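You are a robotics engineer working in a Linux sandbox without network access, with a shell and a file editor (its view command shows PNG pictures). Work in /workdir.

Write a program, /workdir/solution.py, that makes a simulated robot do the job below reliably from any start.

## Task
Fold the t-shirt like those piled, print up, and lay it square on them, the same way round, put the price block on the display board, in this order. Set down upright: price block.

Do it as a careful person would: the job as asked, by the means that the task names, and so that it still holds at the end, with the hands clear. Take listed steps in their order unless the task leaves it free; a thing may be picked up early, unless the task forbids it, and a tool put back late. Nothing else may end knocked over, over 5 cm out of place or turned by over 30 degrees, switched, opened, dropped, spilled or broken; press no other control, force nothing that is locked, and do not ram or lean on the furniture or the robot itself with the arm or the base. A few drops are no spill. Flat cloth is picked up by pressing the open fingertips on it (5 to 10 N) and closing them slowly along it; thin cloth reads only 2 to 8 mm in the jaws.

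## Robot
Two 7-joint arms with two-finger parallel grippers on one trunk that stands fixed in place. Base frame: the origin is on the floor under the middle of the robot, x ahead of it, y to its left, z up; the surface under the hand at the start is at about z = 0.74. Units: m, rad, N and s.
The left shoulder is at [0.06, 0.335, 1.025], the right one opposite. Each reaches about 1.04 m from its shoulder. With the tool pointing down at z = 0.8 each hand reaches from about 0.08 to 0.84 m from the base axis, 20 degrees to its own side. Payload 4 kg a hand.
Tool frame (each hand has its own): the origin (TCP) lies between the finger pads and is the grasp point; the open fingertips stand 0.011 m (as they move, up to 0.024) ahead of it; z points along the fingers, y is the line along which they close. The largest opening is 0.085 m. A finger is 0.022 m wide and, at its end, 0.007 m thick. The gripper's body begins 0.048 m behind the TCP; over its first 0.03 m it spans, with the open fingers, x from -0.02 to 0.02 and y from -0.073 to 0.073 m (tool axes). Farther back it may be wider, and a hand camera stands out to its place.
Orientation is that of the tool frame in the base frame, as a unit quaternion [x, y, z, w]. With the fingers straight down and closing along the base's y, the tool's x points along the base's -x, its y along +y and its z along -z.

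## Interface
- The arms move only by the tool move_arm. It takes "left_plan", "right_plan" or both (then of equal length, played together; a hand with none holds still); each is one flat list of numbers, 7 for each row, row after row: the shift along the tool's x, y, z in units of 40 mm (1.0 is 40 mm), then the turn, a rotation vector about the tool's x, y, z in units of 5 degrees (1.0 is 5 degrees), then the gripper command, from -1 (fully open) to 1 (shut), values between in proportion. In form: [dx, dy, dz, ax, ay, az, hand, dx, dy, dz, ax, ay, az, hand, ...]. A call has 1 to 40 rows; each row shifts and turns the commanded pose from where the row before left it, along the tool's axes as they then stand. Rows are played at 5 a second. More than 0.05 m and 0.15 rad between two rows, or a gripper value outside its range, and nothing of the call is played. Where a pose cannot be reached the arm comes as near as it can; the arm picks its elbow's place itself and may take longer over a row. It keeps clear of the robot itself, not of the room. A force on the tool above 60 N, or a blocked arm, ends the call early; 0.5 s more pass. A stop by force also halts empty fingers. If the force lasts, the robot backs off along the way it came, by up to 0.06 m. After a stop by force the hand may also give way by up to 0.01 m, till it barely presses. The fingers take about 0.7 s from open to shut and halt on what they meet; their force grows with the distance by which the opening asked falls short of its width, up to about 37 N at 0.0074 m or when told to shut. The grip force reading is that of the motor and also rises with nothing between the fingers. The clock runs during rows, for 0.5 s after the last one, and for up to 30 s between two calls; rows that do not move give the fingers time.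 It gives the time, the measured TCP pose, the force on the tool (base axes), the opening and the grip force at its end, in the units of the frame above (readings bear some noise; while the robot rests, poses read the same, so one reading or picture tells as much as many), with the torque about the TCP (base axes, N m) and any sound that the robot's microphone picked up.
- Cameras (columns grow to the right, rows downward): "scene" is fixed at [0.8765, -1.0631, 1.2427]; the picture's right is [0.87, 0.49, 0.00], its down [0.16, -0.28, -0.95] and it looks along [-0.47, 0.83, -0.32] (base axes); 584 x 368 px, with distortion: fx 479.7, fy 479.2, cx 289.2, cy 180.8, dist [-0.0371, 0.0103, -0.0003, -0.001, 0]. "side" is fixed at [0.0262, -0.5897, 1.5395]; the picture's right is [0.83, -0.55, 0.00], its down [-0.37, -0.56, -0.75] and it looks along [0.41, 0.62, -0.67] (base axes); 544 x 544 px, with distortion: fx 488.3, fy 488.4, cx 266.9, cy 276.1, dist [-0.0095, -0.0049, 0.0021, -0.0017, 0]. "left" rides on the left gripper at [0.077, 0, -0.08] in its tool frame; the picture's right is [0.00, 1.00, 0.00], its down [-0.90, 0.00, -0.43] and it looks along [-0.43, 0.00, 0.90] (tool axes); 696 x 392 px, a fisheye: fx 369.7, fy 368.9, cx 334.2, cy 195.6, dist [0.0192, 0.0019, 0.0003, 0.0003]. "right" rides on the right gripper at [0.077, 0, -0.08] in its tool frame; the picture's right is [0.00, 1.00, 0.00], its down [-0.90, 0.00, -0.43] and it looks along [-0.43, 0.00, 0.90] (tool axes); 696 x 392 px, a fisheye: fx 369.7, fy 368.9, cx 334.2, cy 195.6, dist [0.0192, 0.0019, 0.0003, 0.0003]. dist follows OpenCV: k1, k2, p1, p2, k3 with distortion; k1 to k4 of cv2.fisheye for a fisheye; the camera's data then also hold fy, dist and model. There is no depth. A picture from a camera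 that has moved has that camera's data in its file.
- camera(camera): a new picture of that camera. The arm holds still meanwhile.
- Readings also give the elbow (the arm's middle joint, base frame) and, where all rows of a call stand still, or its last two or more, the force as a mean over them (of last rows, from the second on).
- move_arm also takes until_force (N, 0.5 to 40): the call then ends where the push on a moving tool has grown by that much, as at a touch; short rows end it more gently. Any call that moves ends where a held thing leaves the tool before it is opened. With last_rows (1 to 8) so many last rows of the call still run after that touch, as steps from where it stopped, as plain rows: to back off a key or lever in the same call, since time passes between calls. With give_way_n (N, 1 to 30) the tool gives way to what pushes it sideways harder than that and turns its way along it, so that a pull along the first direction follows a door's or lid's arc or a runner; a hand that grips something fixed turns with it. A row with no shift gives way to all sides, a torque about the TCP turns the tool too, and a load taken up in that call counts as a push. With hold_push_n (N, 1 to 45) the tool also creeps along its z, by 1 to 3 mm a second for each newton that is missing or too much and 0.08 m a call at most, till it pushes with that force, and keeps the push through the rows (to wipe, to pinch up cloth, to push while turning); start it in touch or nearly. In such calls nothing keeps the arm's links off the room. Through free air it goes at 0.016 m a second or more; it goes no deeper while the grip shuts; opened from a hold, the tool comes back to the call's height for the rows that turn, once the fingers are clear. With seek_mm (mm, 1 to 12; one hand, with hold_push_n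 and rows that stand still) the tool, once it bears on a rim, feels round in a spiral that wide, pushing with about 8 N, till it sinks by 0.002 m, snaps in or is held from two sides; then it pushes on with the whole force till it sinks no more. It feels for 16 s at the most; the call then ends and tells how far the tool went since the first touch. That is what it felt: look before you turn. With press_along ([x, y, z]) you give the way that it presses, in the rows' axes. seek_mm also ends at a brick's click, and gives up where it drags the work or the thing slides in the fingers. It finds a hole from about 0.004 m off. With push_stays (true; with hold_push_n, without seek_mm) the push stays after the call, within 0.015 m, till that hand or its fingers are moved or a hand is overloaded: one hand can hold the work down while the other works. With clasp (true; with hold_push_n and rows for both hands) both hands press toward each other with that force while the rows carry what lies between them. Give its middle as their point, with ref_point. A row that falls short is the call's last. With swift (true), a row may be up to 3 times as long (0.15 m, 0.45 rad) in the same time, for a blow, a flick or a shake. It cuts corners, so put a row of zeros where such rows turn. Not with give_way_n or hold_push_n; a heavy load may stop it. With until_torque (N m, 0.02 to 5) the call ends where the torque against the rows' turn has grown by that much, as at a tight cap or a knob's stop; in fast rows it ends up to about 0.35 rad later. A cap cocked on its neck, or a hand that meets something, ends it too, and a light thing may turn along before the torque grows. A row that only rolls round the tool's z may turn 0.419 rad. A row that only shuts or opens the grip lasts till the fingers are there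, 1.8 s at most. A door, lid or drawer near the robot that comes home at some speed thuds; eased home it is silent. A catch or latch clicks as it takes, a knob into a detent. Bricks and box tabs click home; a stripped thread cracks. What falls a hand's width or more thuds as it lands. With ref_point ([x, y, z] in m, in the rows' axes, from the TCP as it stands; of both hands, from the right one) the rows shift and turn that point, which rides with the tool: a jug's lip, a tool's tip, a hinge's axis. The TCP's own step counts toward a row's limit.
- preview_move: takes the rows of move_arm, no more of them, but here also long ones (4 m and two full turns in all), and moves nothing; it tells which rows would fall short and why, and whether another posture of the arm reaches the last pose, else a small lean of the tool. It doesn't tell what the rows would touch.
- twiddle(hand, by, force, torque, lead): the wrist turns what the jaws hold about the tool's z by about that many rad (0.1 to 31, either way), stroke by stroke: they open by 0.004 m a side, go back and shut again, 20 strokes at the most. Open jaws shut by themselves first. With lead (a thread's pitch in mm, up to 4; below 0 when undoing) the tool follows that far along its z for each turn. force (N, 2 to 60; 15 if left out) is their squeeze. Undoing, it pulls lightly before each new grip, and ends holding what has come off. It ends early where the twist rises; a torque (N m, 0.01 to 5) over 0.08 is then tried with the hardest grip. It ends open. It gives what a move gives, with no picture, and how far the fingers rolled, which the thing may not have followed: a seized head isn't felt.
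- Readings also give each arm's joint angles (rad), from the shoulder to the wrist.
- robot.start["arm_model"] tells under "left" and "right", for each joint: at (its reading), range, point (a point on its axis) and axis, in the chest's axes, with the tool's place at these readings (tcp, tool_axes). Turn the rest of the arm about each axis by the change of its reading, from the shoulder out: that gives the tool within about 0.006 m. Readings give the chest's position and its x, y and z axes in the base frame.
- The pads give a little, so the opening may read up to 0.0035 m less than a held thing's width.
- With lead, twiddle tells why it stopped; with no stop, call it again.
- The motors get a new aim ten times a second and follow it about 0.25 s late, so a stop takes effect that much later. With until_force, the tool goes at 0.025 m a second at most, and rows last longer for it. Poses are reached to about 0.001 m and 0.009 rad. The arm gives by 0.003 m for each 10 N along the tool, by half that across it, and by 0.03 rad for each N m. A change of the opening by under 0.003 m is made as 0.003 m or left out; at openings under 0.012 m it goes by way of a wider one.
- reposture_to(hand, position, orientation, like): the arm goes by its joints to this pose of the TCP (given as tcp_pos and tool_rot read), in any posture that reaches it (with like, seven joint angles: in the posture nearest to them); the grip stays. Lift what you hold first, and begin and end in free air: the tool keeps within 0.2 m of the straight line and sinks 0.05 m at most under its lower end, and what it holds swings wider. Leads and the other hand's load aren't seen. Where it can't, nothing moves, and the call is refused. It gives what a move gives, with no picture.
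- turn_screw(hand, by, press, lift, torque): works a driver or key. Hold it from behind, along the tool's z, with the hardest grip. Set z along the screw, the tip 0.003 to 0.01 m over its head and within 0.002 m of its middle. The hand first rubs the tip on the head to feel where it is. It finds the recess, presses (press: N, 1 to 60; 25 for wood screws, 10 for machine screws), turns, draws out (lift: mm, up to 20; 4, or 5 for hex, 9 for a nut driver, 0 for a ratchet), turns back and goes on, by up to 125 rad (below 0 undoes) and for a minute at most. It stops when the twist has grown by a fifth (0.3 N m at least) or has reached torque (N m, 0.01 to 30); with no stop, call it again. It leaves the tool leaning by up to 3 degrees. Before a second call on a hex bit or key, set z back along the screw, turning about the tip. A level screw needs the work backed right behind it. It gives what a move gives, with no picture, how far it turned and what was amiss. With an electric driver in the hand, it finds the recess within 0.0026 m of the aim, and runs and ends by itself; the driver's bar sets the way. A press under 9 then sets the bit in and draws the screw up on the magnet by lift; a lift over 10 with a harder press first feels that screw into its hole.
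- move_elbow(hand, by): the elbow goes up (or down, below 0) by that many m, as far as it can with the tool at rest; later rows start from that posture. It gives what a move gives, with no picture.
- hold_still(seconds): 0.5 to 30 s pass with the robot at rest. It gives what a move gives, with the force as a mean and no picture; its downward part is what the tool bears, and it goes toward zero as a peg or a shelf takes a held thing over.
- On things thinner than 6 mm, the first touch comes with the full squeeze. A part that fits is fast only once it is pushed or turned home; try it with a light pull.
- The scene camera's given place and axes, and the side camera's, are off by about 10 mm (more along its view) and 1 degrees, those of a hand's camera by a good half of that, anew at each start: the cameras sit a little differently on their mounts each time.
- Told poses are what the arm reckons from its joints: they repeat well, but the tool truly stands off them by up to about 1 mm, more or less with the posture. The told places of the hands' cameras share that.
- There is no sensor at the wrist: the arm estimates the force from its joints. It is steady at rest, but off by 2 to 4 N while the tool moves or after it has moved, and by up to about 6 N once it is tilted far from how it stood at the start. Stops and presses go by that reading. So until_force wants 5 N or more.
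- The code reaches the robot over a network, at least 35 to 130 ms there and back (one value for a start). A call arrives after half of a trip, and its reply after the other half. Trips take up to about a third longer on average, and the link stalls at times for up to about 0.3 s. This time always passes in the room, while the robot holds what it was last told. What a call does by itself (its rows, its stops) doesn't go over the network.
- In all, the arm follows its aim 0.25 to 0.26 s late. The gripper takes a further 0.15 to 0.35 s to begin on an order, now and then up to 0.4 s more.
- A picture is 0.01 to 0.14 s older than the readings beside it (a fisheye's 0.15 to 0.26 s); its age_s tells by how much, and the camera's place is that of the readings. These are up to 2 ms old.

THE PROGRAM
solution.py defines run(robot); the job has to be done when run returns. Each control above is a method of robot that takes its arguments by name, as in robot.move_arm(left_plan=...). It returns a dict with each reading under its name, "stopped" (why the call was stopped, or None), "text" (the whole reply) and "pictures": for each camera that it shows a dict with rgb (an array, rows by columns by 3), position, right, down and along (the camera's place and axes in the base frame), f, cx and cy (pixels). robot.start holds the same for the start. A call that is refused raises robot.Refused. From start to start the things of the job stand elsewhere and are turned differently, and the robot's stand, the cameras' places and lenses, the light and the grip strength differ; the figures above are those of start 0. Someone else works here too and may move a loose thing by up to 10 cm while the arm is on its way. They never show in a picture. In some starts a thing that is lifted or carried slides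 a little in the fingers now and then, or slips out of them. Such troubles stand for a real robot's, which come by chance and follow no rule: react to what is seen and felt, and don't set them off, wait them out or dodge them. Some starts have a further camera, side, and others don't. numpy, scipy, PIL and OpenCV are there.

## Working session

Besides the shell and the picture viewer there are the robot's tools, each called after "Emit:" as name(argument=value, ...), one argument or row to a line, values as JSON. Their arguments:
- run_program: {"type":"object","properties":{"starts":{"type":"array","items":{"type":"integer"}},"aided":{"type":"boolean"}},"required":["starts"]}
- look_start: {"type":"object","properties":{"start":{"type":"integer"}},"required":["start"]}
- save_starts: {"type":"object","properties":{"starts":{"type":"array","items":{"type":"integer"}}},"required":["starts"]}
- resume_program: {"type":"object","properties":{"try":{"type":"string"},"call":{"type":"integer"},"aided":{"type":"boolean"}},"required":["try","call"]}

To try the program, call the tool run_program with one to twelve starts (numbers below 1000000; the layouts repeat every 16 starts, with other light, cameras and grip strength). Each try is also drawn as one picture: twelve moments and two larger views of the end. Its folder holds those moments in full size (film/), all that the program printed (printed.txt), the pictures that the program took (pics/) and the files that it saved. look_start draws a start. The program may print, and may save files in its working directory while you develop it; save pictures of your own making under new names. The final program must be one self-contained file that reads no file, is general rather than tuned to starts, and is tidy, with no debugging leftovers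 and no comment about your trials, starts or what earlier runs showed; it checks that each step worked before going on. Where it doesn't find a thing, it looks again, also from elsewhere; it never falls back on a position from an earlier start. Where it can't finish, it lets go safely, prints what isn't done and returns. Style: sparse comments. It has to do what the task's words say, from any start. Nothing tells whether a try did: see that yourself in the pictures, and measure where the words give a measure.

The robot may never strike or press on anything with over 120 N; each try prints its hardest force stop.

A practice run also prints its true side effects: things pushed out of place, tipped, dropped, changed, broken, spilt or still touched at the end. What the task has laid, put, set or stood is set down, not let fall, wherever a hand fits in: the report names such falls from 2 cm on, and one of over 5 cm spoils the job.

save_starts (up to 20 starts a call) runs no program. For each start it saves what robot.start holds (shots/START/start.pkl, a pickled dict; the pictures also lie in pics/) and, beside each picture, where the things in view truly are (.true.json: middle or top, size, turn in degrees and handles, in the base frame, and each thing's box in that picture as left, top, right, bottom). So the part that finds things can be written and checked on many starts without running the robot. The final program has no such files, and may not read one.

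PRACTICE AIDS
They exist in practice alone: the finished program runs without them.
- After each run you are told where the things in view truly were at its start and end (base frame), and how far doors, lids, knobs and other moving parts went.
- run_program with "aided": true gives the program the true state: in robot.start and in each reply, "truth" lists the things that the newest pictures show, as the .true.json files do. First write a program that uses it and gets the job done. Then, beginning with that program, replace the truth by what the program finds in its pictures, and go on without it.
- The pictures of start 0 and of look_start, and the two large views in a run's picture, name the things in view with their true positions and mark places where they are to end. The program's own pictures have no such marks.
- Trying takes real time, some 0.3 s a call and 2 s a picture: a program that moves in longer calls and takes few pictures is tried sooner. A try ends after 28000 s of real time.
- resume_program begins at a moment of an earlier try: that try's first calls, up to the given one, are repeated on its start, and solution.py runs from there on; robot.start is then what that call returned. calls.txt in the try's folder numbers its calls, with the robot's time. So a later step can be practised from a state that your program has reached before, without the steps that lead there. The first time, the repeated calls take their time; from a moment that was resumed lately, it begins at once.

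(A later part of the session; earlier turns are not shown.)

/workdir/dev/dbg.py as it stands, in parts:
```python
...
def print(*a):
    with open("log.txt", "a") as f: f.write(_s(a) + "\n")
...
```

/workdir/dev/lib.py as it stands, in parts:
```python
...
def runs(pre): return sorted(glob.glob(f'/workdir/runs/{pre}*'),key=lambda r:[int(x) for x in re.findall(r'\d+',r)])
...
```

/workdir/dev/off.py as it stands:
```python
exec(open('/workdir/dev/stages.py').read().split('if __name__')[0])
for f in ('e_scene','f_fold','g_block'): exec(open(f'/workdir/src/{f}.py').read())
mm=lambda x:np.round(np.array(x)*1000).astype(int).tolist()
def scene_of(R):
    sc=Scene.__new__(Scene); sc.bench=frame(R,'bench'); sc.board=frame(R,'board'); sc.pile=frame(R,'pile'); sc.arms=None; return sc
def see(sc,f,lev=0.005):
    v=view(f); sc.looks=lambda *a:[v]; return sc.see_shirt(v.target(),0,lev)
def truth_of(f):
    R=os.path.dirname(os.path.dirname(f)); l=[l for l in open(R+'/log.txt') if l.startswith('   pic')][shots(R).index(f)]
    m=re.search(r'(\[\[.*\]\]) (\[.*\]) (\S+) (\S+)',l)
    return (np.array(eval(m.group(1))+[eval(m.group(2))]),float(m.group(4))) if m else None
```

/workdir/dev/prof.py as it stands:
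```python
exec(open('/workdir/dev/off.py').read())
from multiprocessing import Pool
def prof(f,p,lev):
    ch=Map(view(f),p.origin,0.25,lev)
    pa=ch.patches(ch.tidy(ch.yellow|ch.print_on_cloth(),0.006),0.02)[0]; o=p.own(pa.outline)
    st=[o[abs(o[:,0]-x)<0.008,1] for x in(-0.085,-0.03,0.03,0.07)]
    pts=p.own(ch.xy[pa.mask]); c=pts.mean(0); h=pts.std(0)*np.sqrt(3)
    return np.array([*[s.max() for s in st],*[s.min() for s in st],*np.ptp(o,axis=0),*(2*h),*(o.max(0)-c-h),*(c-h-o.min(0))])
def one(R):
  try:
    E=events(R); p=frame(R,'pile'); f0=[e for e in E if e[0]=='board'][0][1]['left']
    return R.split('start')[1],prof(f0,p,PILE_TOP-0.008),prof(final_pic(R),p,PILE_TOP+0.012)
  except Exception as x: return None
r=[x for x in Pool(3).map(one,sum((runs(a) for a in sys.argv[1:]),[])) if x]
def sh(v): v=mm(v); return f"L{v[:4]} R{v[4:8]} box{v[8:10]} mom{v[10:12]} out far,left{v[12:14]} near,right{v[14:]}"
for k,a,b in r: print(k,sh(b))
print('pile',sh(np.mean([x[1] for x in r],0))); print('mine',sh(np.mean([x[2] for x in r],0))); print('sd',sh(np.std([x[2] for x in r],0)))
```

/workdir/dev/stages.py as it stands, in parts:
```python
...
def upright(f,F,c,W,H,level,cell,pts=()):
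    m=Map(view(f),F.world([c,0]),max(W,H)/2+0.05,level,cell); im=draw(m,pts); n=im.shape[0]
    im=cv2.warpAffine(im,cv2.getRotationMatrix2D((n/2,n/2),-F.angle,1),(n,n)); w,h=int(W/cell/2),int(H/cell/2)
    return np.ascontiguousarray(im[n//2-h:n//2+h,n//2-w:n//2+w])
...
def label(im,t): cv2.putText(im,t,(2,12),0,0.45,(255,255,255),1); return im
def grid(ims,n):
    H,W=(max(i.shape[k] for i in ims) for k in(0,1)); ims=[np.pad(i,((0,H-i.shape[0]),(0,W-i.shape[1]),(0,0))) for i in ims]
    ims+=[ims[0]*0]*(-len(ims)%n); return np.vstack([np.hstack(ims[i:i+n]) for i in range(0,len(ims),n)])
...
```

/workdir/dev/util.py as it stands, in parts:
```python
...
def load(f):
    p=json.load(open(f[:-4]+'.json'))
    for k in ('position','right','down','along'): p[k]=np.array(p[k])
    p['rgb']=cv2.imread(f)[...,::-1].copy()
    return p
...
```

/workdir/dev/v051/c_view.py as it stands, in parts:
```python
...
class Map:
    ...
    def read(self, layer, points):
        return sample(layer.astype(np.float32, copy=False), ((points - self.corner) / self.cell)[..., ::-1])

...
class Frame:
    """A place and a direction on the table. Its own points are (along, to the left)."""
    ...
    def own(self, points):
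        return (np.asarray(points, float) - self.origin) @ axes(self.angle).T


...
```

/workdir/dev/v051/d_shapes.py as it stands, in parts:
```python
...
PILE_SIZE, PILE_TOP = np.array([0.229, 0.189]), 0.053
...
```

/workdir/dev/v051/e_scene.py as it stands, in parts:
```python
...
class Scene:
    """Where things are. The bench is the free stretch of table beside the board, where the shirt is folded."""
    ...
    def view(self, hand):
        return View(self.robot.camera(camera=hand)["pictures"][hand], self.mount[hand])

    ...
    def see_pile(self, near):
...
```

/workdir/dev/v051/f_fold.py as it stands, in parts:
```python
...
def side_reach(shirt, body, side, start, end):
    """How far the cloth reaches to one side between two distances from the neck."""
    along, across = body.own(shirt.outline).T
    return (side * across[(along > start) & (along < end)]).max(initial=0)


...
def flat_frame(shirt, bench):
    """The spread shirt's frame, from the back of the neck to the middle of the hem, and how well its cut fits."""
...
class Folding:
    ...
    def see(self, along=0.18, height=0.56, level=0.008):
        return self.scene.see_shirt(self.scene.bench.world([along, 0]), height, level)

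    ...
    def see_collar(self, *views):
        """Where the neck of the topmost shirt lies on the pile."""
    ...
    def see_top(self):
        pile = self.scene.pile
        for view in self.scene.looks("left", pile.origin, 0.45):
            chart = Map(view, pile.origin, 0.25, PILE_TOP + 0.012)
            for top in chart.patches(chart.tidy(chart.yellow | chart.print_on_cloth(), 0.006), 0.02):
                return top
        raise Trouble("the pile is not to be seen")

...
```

```bash
cd /workdir; cat src/b_arm.py src/e_scene.py
```

```text
# ---------------------------------------------------------------- hand poses
# A pose is [x, y, height, lean x, lean y, spin, opening]: the middle between the fingertips, the height of their
# lowest corner over the table, the way the fingers point off the vertical (degrees), the side that the camera
# is on (degrees), and the opening.

def pose(xy, z, lean=(0, 0), spin=0, opening=0):
    return np.array([xy[0], xy[1], z, lean[0], lean[1], spin, opening], float)


def alter(s, xy=None, z=None, lean=None, spin=None, opening=None, by=(0, 0), up=0):
    old = (s[:2], s[2], s[3:5], s[5], s[6])
    s = pose(*(o if n is None else n for o, n in zip(old, (xy, z, lean, spin, opening))))
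    s[:3] += [by[0], by[1], up]
    return s


def tool_axes(lean, spin):
    turn = Rot.from_rotvec([lean[1], -lean[0], 0], degrees=True) * Rot.from_euler("z", spin, degrees=True)
    return turn.as_matrix() * [1, -1, -1]


def tip_offset(tool, opening):
    """From the TCP to the point that a pose gives."""
    ahead = 0.024 - 0.057 * (1 - np.sqrt(1 - ((opening / 2 - 0.005) / 0.057) ** 2))
    drop = abs(tool[2, 0]) * 0.011 + abs(tool[2, 1]) * (opening / 2 + 0.007)
    return tool[:, 2] * ahead - [0, 0, drop + TABLE]


def tcp_of(s):
    tool = tool_axes(s[3:5], s[5])
    return s[:3] - tip_offset(tool, s[6]), tool


def joints_of(hand, tcp, tool):
    """Where the elbow, when it is up, and the wrist are, from the shoulder."""
    wrist = tcp - 0.31 * tool[:, 2] - SHOULDER[hand]
    span = norm(wrist)
    out = wrist / span
    up = np.array([0, 0, 1.0]) - out[2] * out
    dip = np.arccos(np.clip((span ** 2 + FOREARM ** 2 - UPPER_ARM ** 2) / (2 * span * FOREARM), -1, 1))
    return wrist - FOREARM * (np.cos(dip) * out - np.sin(dip) * up / norm(up)), wrist


def strain(hand, s):
    """How far the arm is overstretched, and how far it is cramped (in reach: both 0 or less)."""
    tcp, tool = tcp_of(s)
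    elbow, wrist = joints_of(hand, tcp, tool)
    span = norm(wrist)
    bend = np.arccos(np.clip((wrist - elbow) @ tool[:, 2] / FOREARM, -1, 1)) if span > 0.4 else 0
    return max(span - 0.705, 0.2 * (bend - 1.88)), 0.32 - span


def fit(hand, s):
    """The pose, leant outward or inward just as far as the arm's reach asks, and drawn in if that won't do."""
    far, cramped = strain(hand, s)
    if max(far, cramped) <= 0:
        return s
    out = s[:3] + [0, 0, TABLE] - SHOULDER[hand]
    if far > 0:
        which, utmost = 0, unit(azim(out)) * azim([-out[2], norm(out[:2])])
    else:
        which, utmost = 1, s[3:5] - 70 * unit(azim(out))
    low, high = s[3:5], utmost
    for _ in range(9):
        middle = (low + high) / 2
        if strain(hand, alter(s, lean=middle))[which] > 0:
            low = middle
        else:
            high = middle
    s = alter(s, lean=high)
    return alter(s, by=-unit(azim(out)) * max(strain(hand, s)[0] - 0.015, 0))


def level_pose(hand, xy, z, closing, opening, lean=(0, 0), spin_near=None):
    """The pose in reach, with both fingertips level, that is nearest to the closing line and the lean asked."""
    near = azim(xy - SHOULDER[hand][:2]) if spin_near is None else spin_near
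    spin = near + wrap(closing + 90 - near, 90)
    pitch = np.dot(lean, unit(spin))
    options = sorted(((t, p) for t in range(-60, 61, 6) for p in range(-60, 61, 3)),
                     key=lambda o: o[0] ** 2 + 0.5 * (o[1] - pitch) ** 2)
    for turn, p in options:
        s = pose(xy, z, p * unit(spin + turn), spin + turn, opening)
        wrist = SHOULDER[hand] + joints_of(hand, *tcp_of(s))[1]
        if max(strain(hand, s)) <= 0 and norm((wrist - SHOULDER[OTHER[hand]])[:2]) > 0.24:
            return s
    return fit(hand, pose(xy, z, lean, spin, opening))


class Trouble(Exception):
    """A step did not work."""


class Arms:
    def __init__(self, robot):
        self.robot = robot
        self.reading = robot.start
        self.aim, self.at = {}, {}
        for h in HANDS:
            self.take_stock(h, min(self.width(h), OPEN))

    def tcp(self, hand):
        return np.array(self.reading[hand + "_tcp_pos"], float), Rot.from_quat(self.reading[hand + "_tool_rot"]).as_matrix()

    def width(self, hand):
        return self.reading[hand + "_gripper_width"]

    def force(self, hand):
        return np.array(self.reading[hand + "_ft_force"], float)

    def take_stock(self, hand, opening):
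        tcp, tool = self.aim[hand] = self.tcp(hand)
        lean = np.degrees(np.arccos(np.clip(-tool[2, 2], -1, 1))) * unit(azim(tool[:, 2]))
        spin = azim((tool_axes(lean, 0) * [1, -1, -1]).T @ tool[:, 0])
        near = azim(tcp - SHOULDER[hand]) - SIDE[hand] * np.degrees(self.reading[hand + "_joint angles"][6])
        if hand in self.at:
            near = self.at[hand][5]
        tip = tcp + tip_offset(tool, opening)
        self.at[hand] = pose(tip, tip[2], lean, near + wrap(spin - near), opening)

    def holds(self, hand, least=0.001):
        return self.at[hand][6] == 0 and self.width(hand) > least

    def play(self, tracks, **options):
        """Plays one pose a row for each hand. False if the robot stopped or fell short."""
        for first in range(0, len(next(iter(tracks.values()))), 40):
            plans = {}
            for h, track in tracks.items():
                rows = []
                for s in track[first:first + 40]:
                    (p, tool), (q, turned) = self.aim[h], tcp_of(s)
                    turn = Rot.from_matrix(tool.T @ turned).as_rotvec(degrees=True)
                    rows += [*(tool.T @ (q - p) / 0.04), *(turn / 5), np.clip(1 - 2 * s[6] / OPEN, -1, 1)]
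                    self.aim[h], self.at[h] = (q, turned), s
                plans[h + "_plan"] = [float(v) for v in rows]
            self.reading = self.robot.move_arm(**plans, **options)
            cut_short = self.reading["stopped"] or "out of reach" in self.reading["text"]
            if cut_short or any(norm(self.tcp(h)[0] - self.aim[h][0]) > 0.02 for h in tracks):
                for h, track in tracks.items():
                    self.take_stock(h, min((s[6] for s in track), key=lambda o: abs(o - self.width(h))))
                return False
        return True

    def rows(self, ways, step, limit):
        tracks = {h: [self.at[h]] for h in ways}
        for k in range(max(len(way) for way in ways.values())):
            ends = {h: (tracks[h][-1], fit(h, way[min(k, len(way) - 1)])) for h, way in ways.items()}
            n = 1 + int(max(max(norm(b[:3] - a[:3]) / step, norm(b[3:6] - a[3:6]) / (8 * limit)) for a, b in ends.values()))
            for n in range(n, n + 60):
                legs = {h: [a + (b - a) * t for t in np.linspace(0, 1, n + 1)] for h, (a, b) in ends.items()}
                for h, leg in legs.items():
                    slack = leg[0] - fit(h, leg[0])
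                    legs[h] = [fit(h, s) + slack * (1 - i / n) for i, s in enumerate(leg)]
                frames = [[tcp_of(s) for s in leg] for leg in legs.values()]
                if all(norm(p - q) < 0.05 * limit and Rot.from_matrix(a.T @ b).magnitude() < 0.15 * limit
                       for leg in frames for (p, a), (q, b) in zip(leg, leg[1:])):
                    break
            for h in ways:
                tracks[h] += legs[h][1:]
        return {h: track[1:] for h, track in tracks.items()}

    def go(self, ways, step=0.045, **options):
        """ways: for each hand its poses in turn. step: metres a row."""
        for _ in range(4):
            tracks = self.rows(ways, step, 2.4 if options.get("swift") else 0.98)
            if self.play(tracks, **options):
                return
            still_held = "left the tool" in self.reading["text"] and all(map(self.holds, ways))
            if "out of reach" not in self.reading["text"] and not still_held:
                break
            done = sum(np.linalg.norm((np.array(t) - self.at[h])[:, :3], axis=1) for h, t in tracks.items()).argmin()
            ways = {h: track[done:] for h, track in tracks.items()}
            self.untwist()
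            self.raise_elbows(0.01)
        raise Trouble(self.reading["stopped"] or "a hand did not get there")

    def hurry(self, ways):
        self.go(ways, 0.08, swift=True)

    def together(self, *stops, step=0.045):
        """Each stop gives a pose for each hand. Where one hand has to fall short, the other does so too."""
        short = [max((fit(h, s)[:2] - s[:2] for h, s in stop.items()), key=norm) for stop in stops]
        self.go({h: [alter(stop[h], by=by) for stop, by in zip(stops, short)] for h in stops[0]}, step)

    def feel(self, hand, s, force):
        """Moves toward the pose till something is touched. False if nothing was."""
        return not self.play(self.rows({hand: [s]}, 0.003, 0.98), until_force=force)

    def raise_elbows(self, allowed=0.04):
        for h in HANDS:
            sag = SHOULDER[h][2] + joints_of(h, *self.aim[h])[0][2] - self.reading[h + "_elbow"][2]
            if sag > allowed:
                with suppress(self.robot.Refused):
                    self.reading = self.robot.move_elbow(hand=h, by=float(min(sag - 0.003, 0.2)))

    def untwist(self):
        """Brings an arm that has wound itself up back to the plain posture, if its hand is empty and in free air."""
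        for h in HANDS:
            q = self.reading[h + "_joint angles"]
            free = self.at[h][2] > 0.13 and self.at[h][6] > 0 and self.width(h) < self.at[h][6] + 0.005
            if free and (min(q[1], q[5]) < 0 or max(abs(q[0]), abs(q[2]), abs(q[4])) > 1.5):
                tcp, tool = self.aim[h]
                with suppress(self.robot.Refused):
                    self.reading = self.robot.reposture_to(
                        hand=h, position=tcp.tolist(), orientation=Rot.from_matrix(tool).as_quat().tolist(),
                        like=[0, 0.6, -0.4, 1.6, 0.25, 1.0, 0])
                    self.take_stock(h, self.at[h][6])


# ---------------------------------------------------------------- looking round

def looking_down(xy, height):
    """The pose that has the camera straight over the place."""
    return pose(np.array(xy) - [0.031, 0], height - 0.115, (25, 0), 0, OPEN)


class Scene:
    """Where things are. The bench is the free stretch of table beside the board, where the shirt is folded."""

    def __init__(self, robot, arms):
        self.robot, self.arms = robot, arms
        self.mount = {h: View(robot.start["pictures"][h]).find_mount(*arms.tcp(h)) for h in HANDS}
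        self.bench = Frame([0.4, 0], 0)
        self.board = self.pile = None

    def view(self, hand):
        return View(self.robot.camera(camera=hand)["pictures"][hand], self.mount[hand])

    def parked(self, hand):
        return pose(self.bench.origin + [0.12, SIDE[hand] * 0.46], 0.22, (0, -10 * SIDE[hand]), 0, 0.035)

    def look(self, hand, xy, height):
        self.arms.hurry({hand: [looking_down(xy, height)] * 2, OTHER[hand]: [self.parked(OTHER[hand])]})
        self.arms.untwist()
        view = self.view(hand)
        self.arms.raise_elbows()
        return view

    def looks(self, hand, xy, height):
        """Pictures from straight over a place and then, as long as more are asked for, from round it."""
        yield self.look(hand, xy, height)
        for aside in ([0.07, 0], [0.04, 0.15], [0.04, -0.15], [-0.12, 0]):
            yield self.look(hand, xy + aside, max(height, 0.52))

    def overviews(self):
        """The pictures from the start and then, as long as more are asked for, others from along the table."""
        yield [View(self.robot.start["pictures"][h], self.mount[h]) for h in HANDS]
        for y in (0.3, 0.05, 0.55):
            yield [self.look(h, [0.52, SIDE[h] * y], 0.52) for h in HANDS]

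    def survey(self):
        """Finds the pile, chooses the bench and tells where the loose shirt lies."""
        piles, heaps = [], []
        for views in self.overviews():
            for view in views:
                chart = Map(view, view.target(), 0.4, 0.03, 0.003)
                for patch in chart.patches(chart.yellow, 0.008):
                    rim = (patch.distance > 0.009) & (patch.distance < 0.03) & ~chart.hidden
                    on_wood = np.mean(chart.warmth[rim] > 0.2) > 0.2
                    (piles if on_wood else heaps).append(patch)
            if piles and heaps:
                break
        else:
            raise Trouble("the t-shirt or its pile is not to be seen")
        pile, heap = (max(found, key=lambda p: p.area).middle for found in (piles, heaps))
        self.bench = Frame([0.4, (pile[1] + heap[1]) / 2], 0)
        self.see_pile(pile)
        y = min(self.board.world(rectangle(BOARD_SIZE))[:, 1].min() - 0.3, max(0, heap[1] + 0.15))
        turn = np.clip(-45 * y, -8, 13)
        self.bench = Frame([max(self.board.origin[0] - 0.225, 0.39), y - 0.15 * unit(turn)[1]], turn)
        return heap

    def see_board(self, view, near):
        """Takes the board's place from the picture. False if it doesn't show it."""
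        chart = Map(view, near, 0.3, BOARD_TOP)
        for patch in chart.patches(chart.tidy(chart.warmth > 0.2) & ~chart.hidden, 0.03):
            board, share = patch.match(rectangle(BOARD_SIZE), Frame(patch.middle, 0), range(-40, 41, 4))
            if share > 0.55:
                self.board = board
                return True
        return False

    def see_pile(self, near):
        for view in self.looks("left", near - [0.05, 0], 0.42):
            if self.see_board(view, near):
                chart = Map(view, near, 0.25, PILE_TOP - 0.005)
                for patch in chart.patches(chart.tidy(chart.yellow, 0.01), 0.02):
                    self.pile, share = patch.match(PILE, Frame(patch.middle, self.board.angle))
                    if share > 0.6:
                        return
        raise Trouble("the pile is not to be seen")

    def see_shirt(self, near, height, level=0.005):
        for attempt, view in enumerate(self.looks("left" if near[1] > 0.05 else "right", near, height)):
            chart = Map(view, near, 0.45, level)
            beside = (abs(self.board.own(chart.xy)) > BOARD_SIZE / 2 + 0.012).any(-1)
            cloth = chart.cloth | chart.print_on_cloth()
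            for patch in chart.patches(cloth & beside & (chart.xy[..., 1] < self.board.origin[1]), 0.01):
                if patch.unseen < 0.05 * (1 + attempt):
                    return patch
        raise Trouble("the t-shirt is not to be seen")
```

```bash
cd /workdir; ls runs/052_start206/pics/*.png | xargs -n1 basename | tr '\n' ' '; cat > /tmp/s206.py <<'E'
exec(open('/workdir/dev/prof.py').read().split('def one')[0])
R=sys.argv[1]
L=sorted(glob.glob(R+'/pics/*.png'))
L=[f for f in L if not os.path.basename(f).startswith('000')]
a,b=int(sys.argv[2]),int(sys.argv[3])
ims=[label(cv2.imread(f),os.path.basename(f)) for f in L if a<=int(os.path.basename(f)[:3])<=b]
cv2.imwrite('/tmp/m4.jpg',grid(ims,3))
E
python3 /tmp/s206.py runs/052_start206 30 90
```

```text
000_left.png 000_right.png 000_scene.png 000_side.png 004_left.png 006_right.png 013_right.png 022_left.png 032_left.png 042_left.png 050_left.png 058_left.png 066_left.png 075_left.png 077_left.png 088_left.png 089_right.png 097_left.png 101_left.png 106_left.png 108_left.png 111_left.png 120_left.png 
```

View /tmp/m4.jpg

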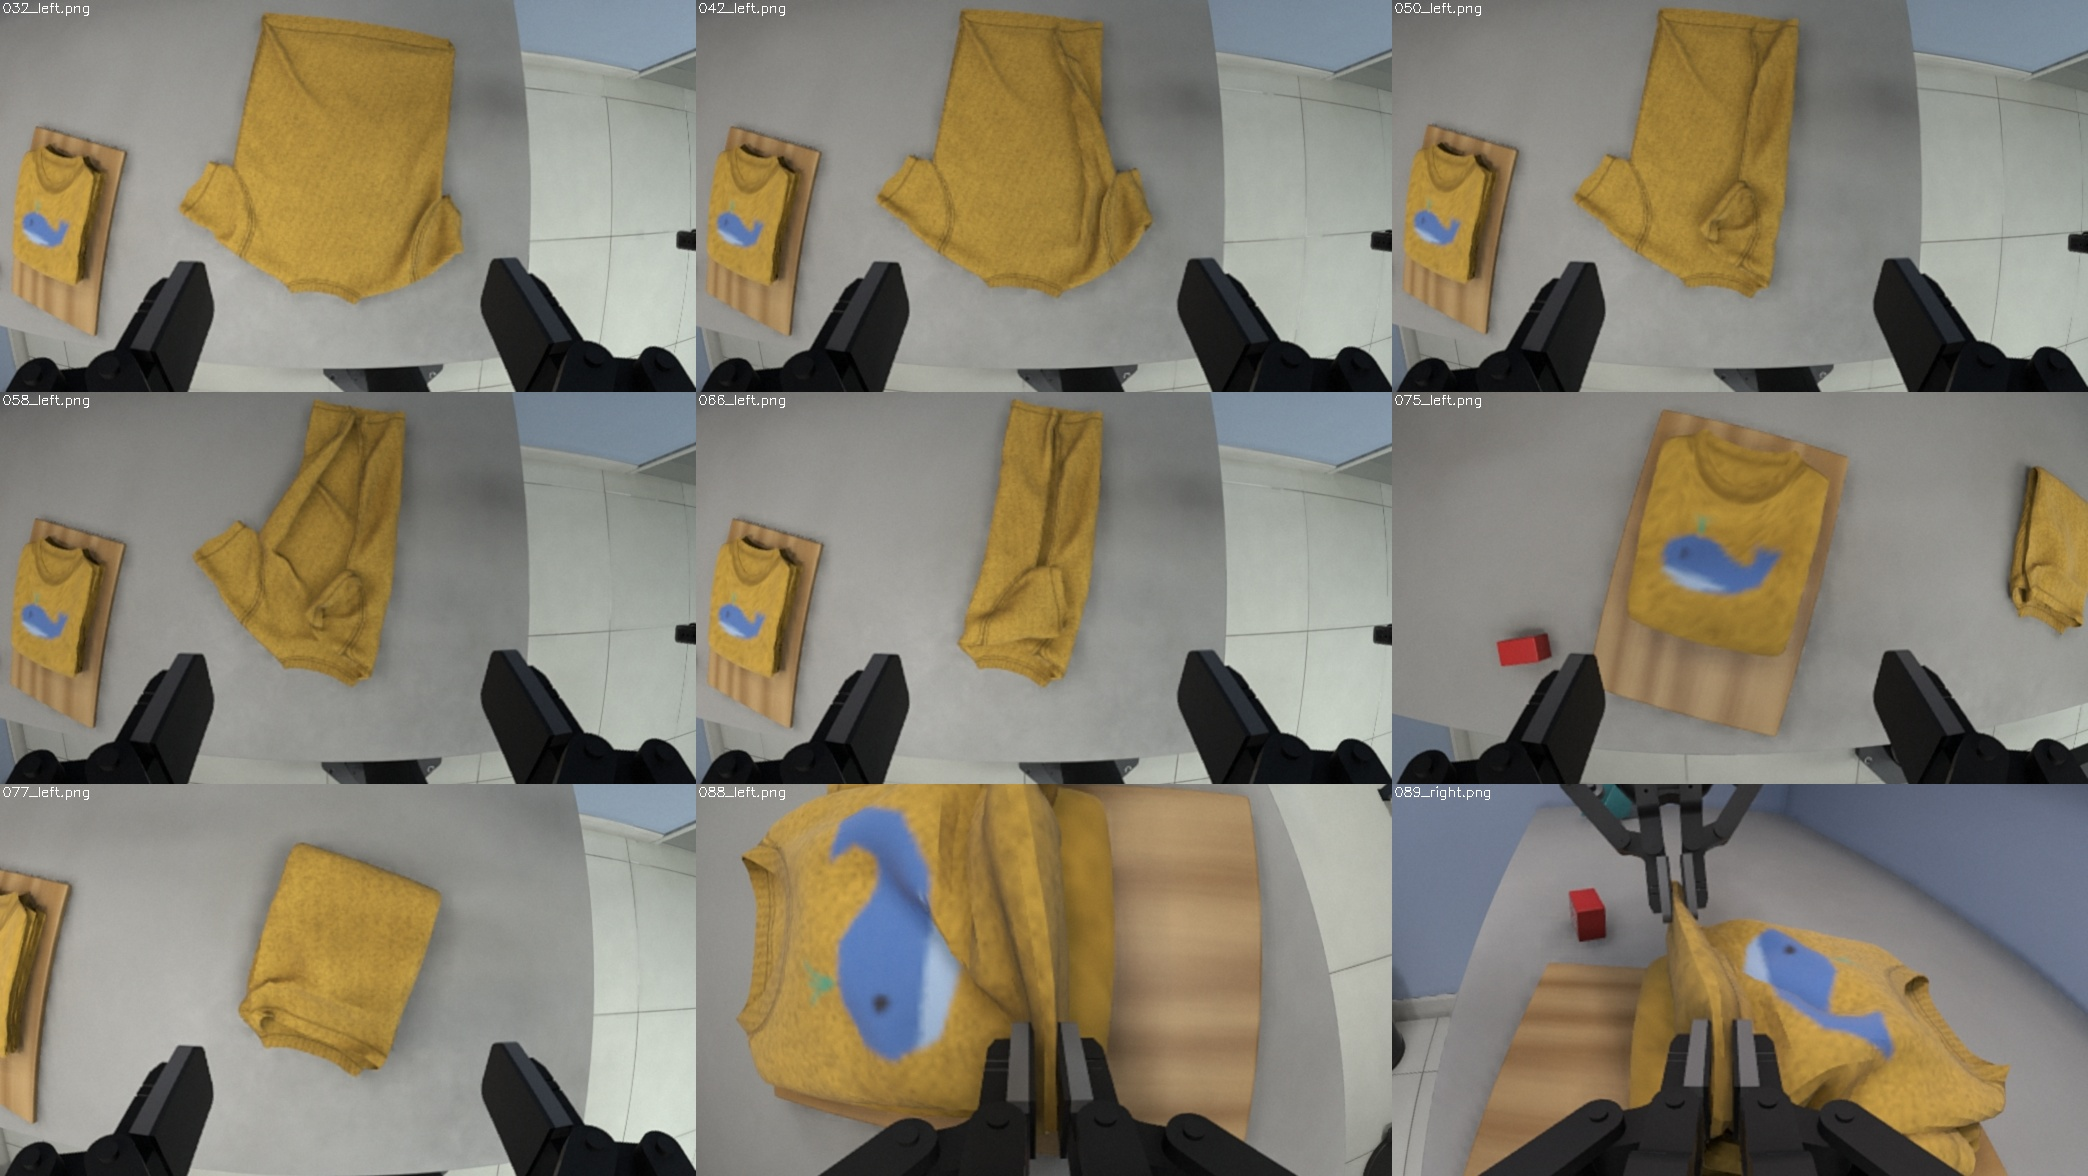

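```bash
cd /workdir; cat src/d_shapes.py; cat dev/stages.py | head -70; ls -d runs/0{33,42,49,51,52}_* | wc -l
```

```text
# ---------------------------------------------------------------- the things
# The shirt's cut, from the back of the neck: (toward the hem, to the side).
LENGTH, HALF_BODY, HALF_SPAN = 0.42, 0.158, 0.24
NECK, ARMHOLE = (-0.002, 0.063), (0.033, 0.138)
BODY = both_sides([(-0.002, 0), (-0.008, 0.05), NECK, ARMHOLE], [(0.2, HALF_BODY), (LENGTH, HALF_BODY), (LENGTH, 0)])
HEM = both_sides([(-0.14, HALF_BODY), (0, HALF_BODY), (0, 0)])
COLLAR = both_sides([(0.06 * np.cos(t), 0.062 * np.sin(t)) for t in np.linspace(0, np.pi / 2, 12)])

BOARD_SIZE, BOARD_TOP = np.array([0.34, 0.23]), 0.012
PILE_SIZE, PILE_TOP = np.array([0.229, 0.189]), 0.053
PILE = both_sides([(-0.11, 0), (-0.11, 0.075), (-0.1, 0.083), (0.085, 0.09), (0.1, 0.06), (0.095, 0)])
BLOCK = np.array([0.03, 0.056, 0.036])


def rectangle(size):
    a, b = np.array(size) / 2
    return both_sides([(-a, 0), (-a, b), (a, b), (a, 0)])


def fit_box(patch, size):
    """The frame of the box whose top lies in the map's plane and that shows as the patch, and the misfit."""
    eye = patch.map.view.origin
    over = eye[2] - TABLE - patch.map.height
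    ways = np.array([unit(a) for a in range(0, 360, 10)]).T
    seen = (patch.outline @ ways).max(0)
    corners = size[:2] / 2 * np.array([[1, 1], [1, -1], [-1, 1], [-1, -1]])

    def misfit(x):
        top = Frame(x[:2], np.degrees(x[2])).world(corners)
        foot = eye[:2] + (top - eye[:2]) * over / (over + size[2])
        least, most = (top @ ways).max(0), (np.concatenate([top, foot]) @ ways).max(0)
        return 900 * (np.clip(seen, least, most) - seen) + 100 * (most - seen)

    best = min((least_squares(misfit, [*patch.middle, turn]) for turn in (-1, -0.3, 0.3, 1)), key=lambda f: f.cost)
    return Frame(best.x[:2], wrap(np.degrees(best.x[2]), 90)), float(np.sqrt(np.mean(best.fun ** 2))) / 1000


exec(open('/workdir/dev/lib.py').read())
def upright(f,F,c,W,H,level,cell,pts=()):
    m=Map(view(f),F.world([c,0]),max(W,H)/2+0.05,level,cell); im=draw(m,pts); n=im.shape[0]
    im=cv2.warpAffine(im,cv2.getRotationMatrix2D((n/2,n/2),-F.angle,1),(n,n)); w,h=int(W/cell/2),int(H/cell/2)
    return np.ascontiguousarray(im[n//2-h:n//2+h,n//2-w:n//2+w])
def events(R):
    """(step name, the newest picture of each camera before it)"""
    files=shots(R); k=0; last={}; out=[]
    for l in open(R+'/log.txt'):
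        if l.startswith('   pic'):
            if k<len(files): last=dict(last,**{l.split()[2]:files[k],'any':files[k]})
            k+=1
        else: out.append((l.split()[0] if l.split() else '',last,l))
    return out
def frames(l): return [Frame(eval(m[0]),float(m[1])) for m in re.findall(r'(\[[^\[\]]*\]) (-?[\d.]+)',l)]
def label(im,t): cv2.putText(im,t,(2,12),0,0.45,(255,255,255),1); return im
def grid(ims,n):
    H,W=(max(i.shape[k] for i in ims) for k in(0,1)); ims=[np.pad(i,((0,H-i.shape[0]),(0,W-i.shape[1]),(0,0))) for i in ims]
    ims+=[ims[0]*0]*(-len(ims)%n); return np.vstack([np.hstack(ims[i:i+n]) for i in range(0,len(ims),n)])
def final_pic(R):
    E=events(R); c=[e[1]['left'] for e in E if e[0] in('see_collar','inspect') and json.load(open(e[1]['left'][:-4]+'.json'))['position'][2]>1.12]
    return c[-1] if c else None
if __name__=='__main__':
  cell=float(sys.argv[2]) if len(sys.argv)>2 else 0.0022
  ims=[]
  for R in runs(sys.argv[1]):
    E=events(R); row=[]
    for name,key,W in(('>fold_side','right',0.54),('>fold_side','left',0.4),('>fold_in_half','',0.27),('>lay_on_pile >lay_as_loop','',0.27)):
        e=[e for e in E if e[0] in name.split() and key in e[2]]
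        if not e: break
        b=frames(e[-1][2])[0]
        row.append(upright(e[-1][1]['any'],b,0.2,W,0.48,0.008,cell,[b.world(both_sides([(0,0),(0,0.095),(0.42,0.095),(0.42,0)],spacing=0.035))]))
    if not row: continue
    if final_pic(R):
        p=frame(R,'pile'); row.append(cv2.resize(upright(final_pic(R),p,0,0.28,0.32,0.066,cell*0.667,[p.world(rectangle(PILE_SIZE))[::3]]),(int(0.28/cell/0.667),row[0].shape[0])))
    tag=' '.join(str(v) for v in eval(open(R+'/log.txt').readline()).values()) if open(R+'/log.txt').read(1)=='{' else ''
    ims.append(label(np.hstack(row),R.split('start')[1]+': '+tag+' hems %d'%sum(e[0]=='>lay_by_hem' for e in E)+' turns %d'%sum(e[0]=='>turn_in' for e in E)))
  cv2.imwrite('/tmp/m1.jpg',grid(ims,2))
60
```

```bash
cd /workdir; cat > dev/slv.py <<'E'
exec(open('/workdir/dev/prof.py').read().split('def one')[0])
def one(R):
  try:
    J=lambda f:json.load(open(f[:-4]+'.json'))['position']
    A=[f for f in sorted(glob.glob(R+'/pics/*.png')) if not os.path.basename(f).startswith('000') and ('left' in f or 'right' in f)]
    L=[f for f in A if 'left' in f]
    fin=[f for f in L if abs(J(f)[2]-1.193)<0.012]
    f0=[g for g in L if g<fin[0] and abs(J(g)[2]-1.163)<0.012][-1]
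    sc=Scene.__new__(Scene); v=view(f0); sc.looks=lambda *a:[v]; sc.see_pile(v.origin[:2]+[0.05,0]); p=sc.pile; sc.arms=None
    hi=[f for f in A if f<f0 and J(f)[2]>1.28]
    best=None
    for f in hi[::-1][3:]:
        o=J(f); sc.bench=Frame([o[0]-0.18,o[1]],np.clip(-45*o[1],-8,13))
        s=see(sc,f); b,flat=flat_frame(s,sc.bench)
        e=[side_reach(s,b,sd,0.37,0.39) for sd in(1,-1)]
        if flat>0.7 and min(e)>0.14:
            best=f; break
    sl=[side_reach(s,b,sd,0,0.22) for sd in(1,-1)]
    F=Folding(sc); sc.looks=lambda *a:[view(fin[0])]; top=F.see_top(); o=p.own(top.outline)
    beyond=np.array([-o.min(0),o.max(0)])-PILE_SIZE/2
    k=R.split('/')[-1]
    im=np.hstack([cv2.resize(upright(best,b,0.2,0.54,0.5,0.005,0.002),None,fx=1,fy=1),cv2.resize(upright(fin[0],p,0,0.26,0.3,0.07,0.0012),(216,250))])
    return min(sl),label(im,k+' %d'%(min(sl)*1000)),f"{k} flat {flat:.2f} sl{mm(sl)} area {s.area:.4f} edges{mm(beyond.ravel())} collar{mm(F.see_collar(view(fin[0])))} tops {len(fin)}"
  except Exception as x: return None
r=sorted([x for x in Pool(3).map(one,sum((runs(a) for a in sys.argv[1:]),[])) if x],key=lambda x:x[0])
for x in r: print(x[2])
cv2.imwrite('/tmp/m4.jpg',grid([x[1] for x in r[:16]],4))
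E
time python3 dev/slv.py 032 033 042 049 051 052
```

```text
032_start101 flat 0.99 sl[190, 217] area 0.1380 edges[6, 5, -3, -10] collar[101, 7] tops 1
052_start204 flat 0.88 sl[208, 196] area 0.1402 edges[3, 0, 6, -2] collar[112, 1] tops 1
049_start181 flat 0.99 sl[199, 214] area 0.1374 edges[3, -6, 2, 3] collar[108, 8] tops 1
042_start171 flat 0.99 sl[199, 208] area 0.1380 edges[3, -3, 8, 4] collar[116, 24] tops 1
049_start176 flat 0.99 sl[218, 200] area 0.1400 edges[6, -7, 2, 14] collar[112, 14] tops 2
052_start197 flat 0.98 sl[246, 200] area 0.1419 edges[3, 5, 9, -1] collar[118, 3] tops 1
033_start124 flat 0.97 sl[204, 218] area 0.1390 edges[6, -6, 6, -4] collar[113, 8] tops 1
052_start205 flat 0.93 sl[248, 204] area 0.1398 edges[3, -8, 4, 3] collar[114, 17] tops 1
042_start163 flat 0.86 sl[205, 214] area 0.1403 edges[9, -5, 0, 4] collar[107, 4] tops 1
052_start206 flat 0.99 sl[242, 205] area 0.1408 edges[15, 13, -3, -9] collar[102, -5] tops 3
032_start108 flat 0.98 sl[206, 212] area 0.1392 edges[4, 7, 6, -2] collar[116, -2] tops 1
033_start119 flat 0.99 sl[243, 207] area 0.1390 edges[-4, -9, 9, 14] collar[115, 9] tops 1
042_start166 flat 1.00 sl[208, 238] area 0.1449 edges[-4, -5, 5, 8] collar[117, 3] tops 2
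042_start167 flat 0.99 sl[244, 209] area 0.1429 edges[0, -1, 6, 4] collar[108, 3] tops 1
033_start118 flat 0.99 sl[242, 210] area 0.1403 edges[-1, 2, -7, 1] collar[96, 22] tops 1
052_start196 flat 0.98 sl[244, 211] area 0.1412 edges[5, -7, -4, 3] collar[101, 22] tops 1
033_start120 flat 0.99 sl[230, 211] area 0.1394 edges[4, -6, 2, 7] collar[112, -10] tops 1
033_start115 flat 1.00 sl[236, 211] area 0.1392 edges[0, -2, 6, 9] collar[115, 13] tops 1
049_start174 flat 0.97 sl[242, 214] area 0.1402 edges[1, 10, 5, 1] collar[116, 4] tops 3
033_start126 flat 0.99 sl[245, 214] area 0.1421 edges[9, 8, 13, -7] collar[115, 3] tops 1
033_start116 flat 0.98 sl[240, 214] area 0.1403 edges[1, -9, 3, 4] collar[113, 21] tops 1
033_start114 flat 1.00 sl[240, 215] area 0.1396 edges[4, -10, 4, -4] collar[113, 4] tops 1
049_start179 flat 0.84 sl[219, 215] area 0.1398 edges[4, 5, 2, 0] collar[111, -10] tops 1
042_start169 flat 0.99 sl[249, 216] area 0.1437 edges[6, 11, 7, 10] collar[113, 2] tops 3
049_start178 flat 0.99 sl[247, 217] area 0.1442 edges[2, -3, 7, -8] collar[112, -10] tops 1
032_start105 flat 0.98 sl[245, 217] area 0.1427 edges[2, -8, 9, 3] collar[104, 9] tops 1
051_start185 flat 1.00 sl[248, 218] area 0.1444 edges[5, -1, 5, 8] collar[116, 4] tops 2
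052_start200 flat 0.96 sl[240, 219] area 0.1432 edges[4, -4, 2, 1] collar[107, 0] tops 1
032_start100 flat 0.97 sl[250, 219] area 0.1418 edges[3, -1, -1, -3] collar[103, 5] tops 1
049_start183 flat 0.99 sl[243, 219] area 0.1438 edges[1, 2, 1, 1] collar[113, 5] tops 1
051_start195 flat 0.97 sl[246, 220] area 0.1425 edges[1, -1, 3, -5] collar[113, -1] tops 1
049_start177 flat 0.99 sl[249, 220] area 0.1451 edges[12, 2, 14, 10] collar[124, -13] tops 4
049_start172 flat 1.00 sl[234, 221] area 0.1427 edges[5, 0, 14, 3] collar[122, -2] tops 1
051_start190 flat 0.91 sl[248, 221] area 0.1395 edges[6, 10, 1, -8] collar[110, -6] tops 2
032_start102 flat 0.99 sl[245, 223] area 0.1447 edges[5, 1, 3, 12] collar[109, -1] tops 1
033_start112 flat 0.99 sl[246, 225] area 0.1446 edges[1, -10, 8, 4] collar[121, 20] tops 1
052_start199 flat 0.94 sl[230, 225] area 0.1406 edges[6, 4, 4, 5] collar[111, 11] tops 1
049_start173 flat 1.00 sl[247, 225] area 0.1447 edges[9, 0, -6, -9] collar[102, -4] tops 1
042_start164 flat 1.00 sl[234, 225] area 0.1428 edges[1, 0, 4, 4] collar[113, -5] tops 1
052_start202 flat 0.99 sl[243, 226] area 0.1438 edges[7, -1, 1, -3] collar[134, -1] tops 1
032_start107 flat 1.00 sl[242, 226] area 0.1425 edges[10, 2, 2, -1] collar[113, -5] tops 1
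033_start113 flat 1.00 sl[247, 226] area 0.1431 edges[7, -4, -6, -3] collar[126, -10] tops 1
032_start106 flat 1.00 sl[247, 227] area 0.1445 edges[6, 12, -11, 6] collar[95, 10] tops 1
033_start122 flat 0.97 sl[246, 227] area 0.1422 edges[1, 6, 6, 7] collar[121, 8] tops 1
051_start188 flat 1.00 sl[250, 227] area 0.1447 edges[1, -8, 1, 2] collar[107, 10] tops 1
032_start109 flat 0.99 sl[249, 228] area 0.1447 edges[4, -5, 8, 7] collar[115, 15] tops 1
051_start191 flat 0.99 sl[245, 228] area 0.1429 edges[11, 12, -4, 2] collar[103, -2] tops 2
052_start201 flat 1.00 sl[241, 228] area 0.1438 edges[2, -1, 4, 3] collar[131, -4] tops 1
042_start162 flat 1.00 sl[239, 228] area 0.1450 edges[0, -5, 2, -1] collar[110, -3] tops 1
051_start187 flat 0.99 sl[247, 228] area 0.1439 edges[7, -4, 3, 12] collar[112, 5] tops 3
032_start111 flat 1.00 sl[238, 229] area 0.1431 edges[4, 3, 7, 4] collar[119, -9] tops 1
042_start160 flat 0.99 sl[238, 229] area 0.1432 edges[5, 8, -9, -4] collar[94, 5] tops 2
049_start182 flat 1.00 sl[243, 230] area 0.1444 edges[7, 5, 3, 19] collar[108, 4] tops 3
042_start170 flat 0.99 sl[248, 230] area 0.1439 edges[3, 1, -10, 1] collar[93, 6] tops 1
032_start104 flat 0.94 sl[234, 230] area 0.1434 edges[2, 1, 6, 14] collar[118, 6] tops 1
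052_start203 flat 1.00 sl[233, 231] area 0.1423 edges[7, 1, 4, -1] collar[115, 6] tops 1
042_start165 flat 0.93 sl[245, 231] area 0.1447 edges[5, 2, 6, 9] collar[116, 5] tops 2
051_start189 flat 0.98 sl[245, 232] area 0.1440 edges[12, -7, -15, 4] collar[129, 14] tops 1
032_start103 flat 1.00 sl[247, 232] area 0.1456 edges[-3, 3, 3, 11] collar[113, 9] tops 1
051_start194 flat 1.00 sl[245, 233] area 0.1445 edges[6, -1, -5, 3] collar[102, 18] tops 1
052_start198 flat 1.00 sl[248, 233] area 0.1456 edges[6, 2, 8, 5] collar[119, -9] tops 1
051_start186 flat 0.97 sl[240, 234] area 0.1456 edges[4, -2, 2, 8] collar[109, 12] tops 2
049_start180 flat 0.97 sl[237, 234] area 0.1427 edges[10, 12, -7, 3] collar[130, 13] tops 2
042_start161 flat 0.99 sl[245, 234] area 0.1439 edges[-2, -5, 5, 4] collar[134, 14] tops 1
052_start207 flat 1.00 sl[250, 234] area 0.1453 edges[10, 2, -10, 5] collar[96, 2] tops 1
032_start110 flat 0.97 sl[251, 235] area 0.1455 edges[-4, 17, 10, 11] collar[125, 2] tops 1
051_start184 flat 1.00 sl[246, 235] area 0.1449 edges[13, -10, -14, -8] collar[97, 4] tops 1
042_start168 flat 1.00 sl[239, 235] area 0.1426 edges[4, 3, 9, 5] collar[123, 5] tops 1
051_start192 flat 0.99 sl[240, 237] area 0.1426 edges[8, -5, -9, -4] collar[101, 6] tops 1
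033_start142 flat 0.99 sl[242, 239] area 0.1451 edges[8, 9, 6, -8] collar[115, -8] tops 1
051_start193 flat 0.99 sl[249, 239] area 0.1463 edges[5, 0, 1, -7] collar[105, -9] tops 1
real	0m50.664s
user	1m29.067s
sys	0m10.328s
```

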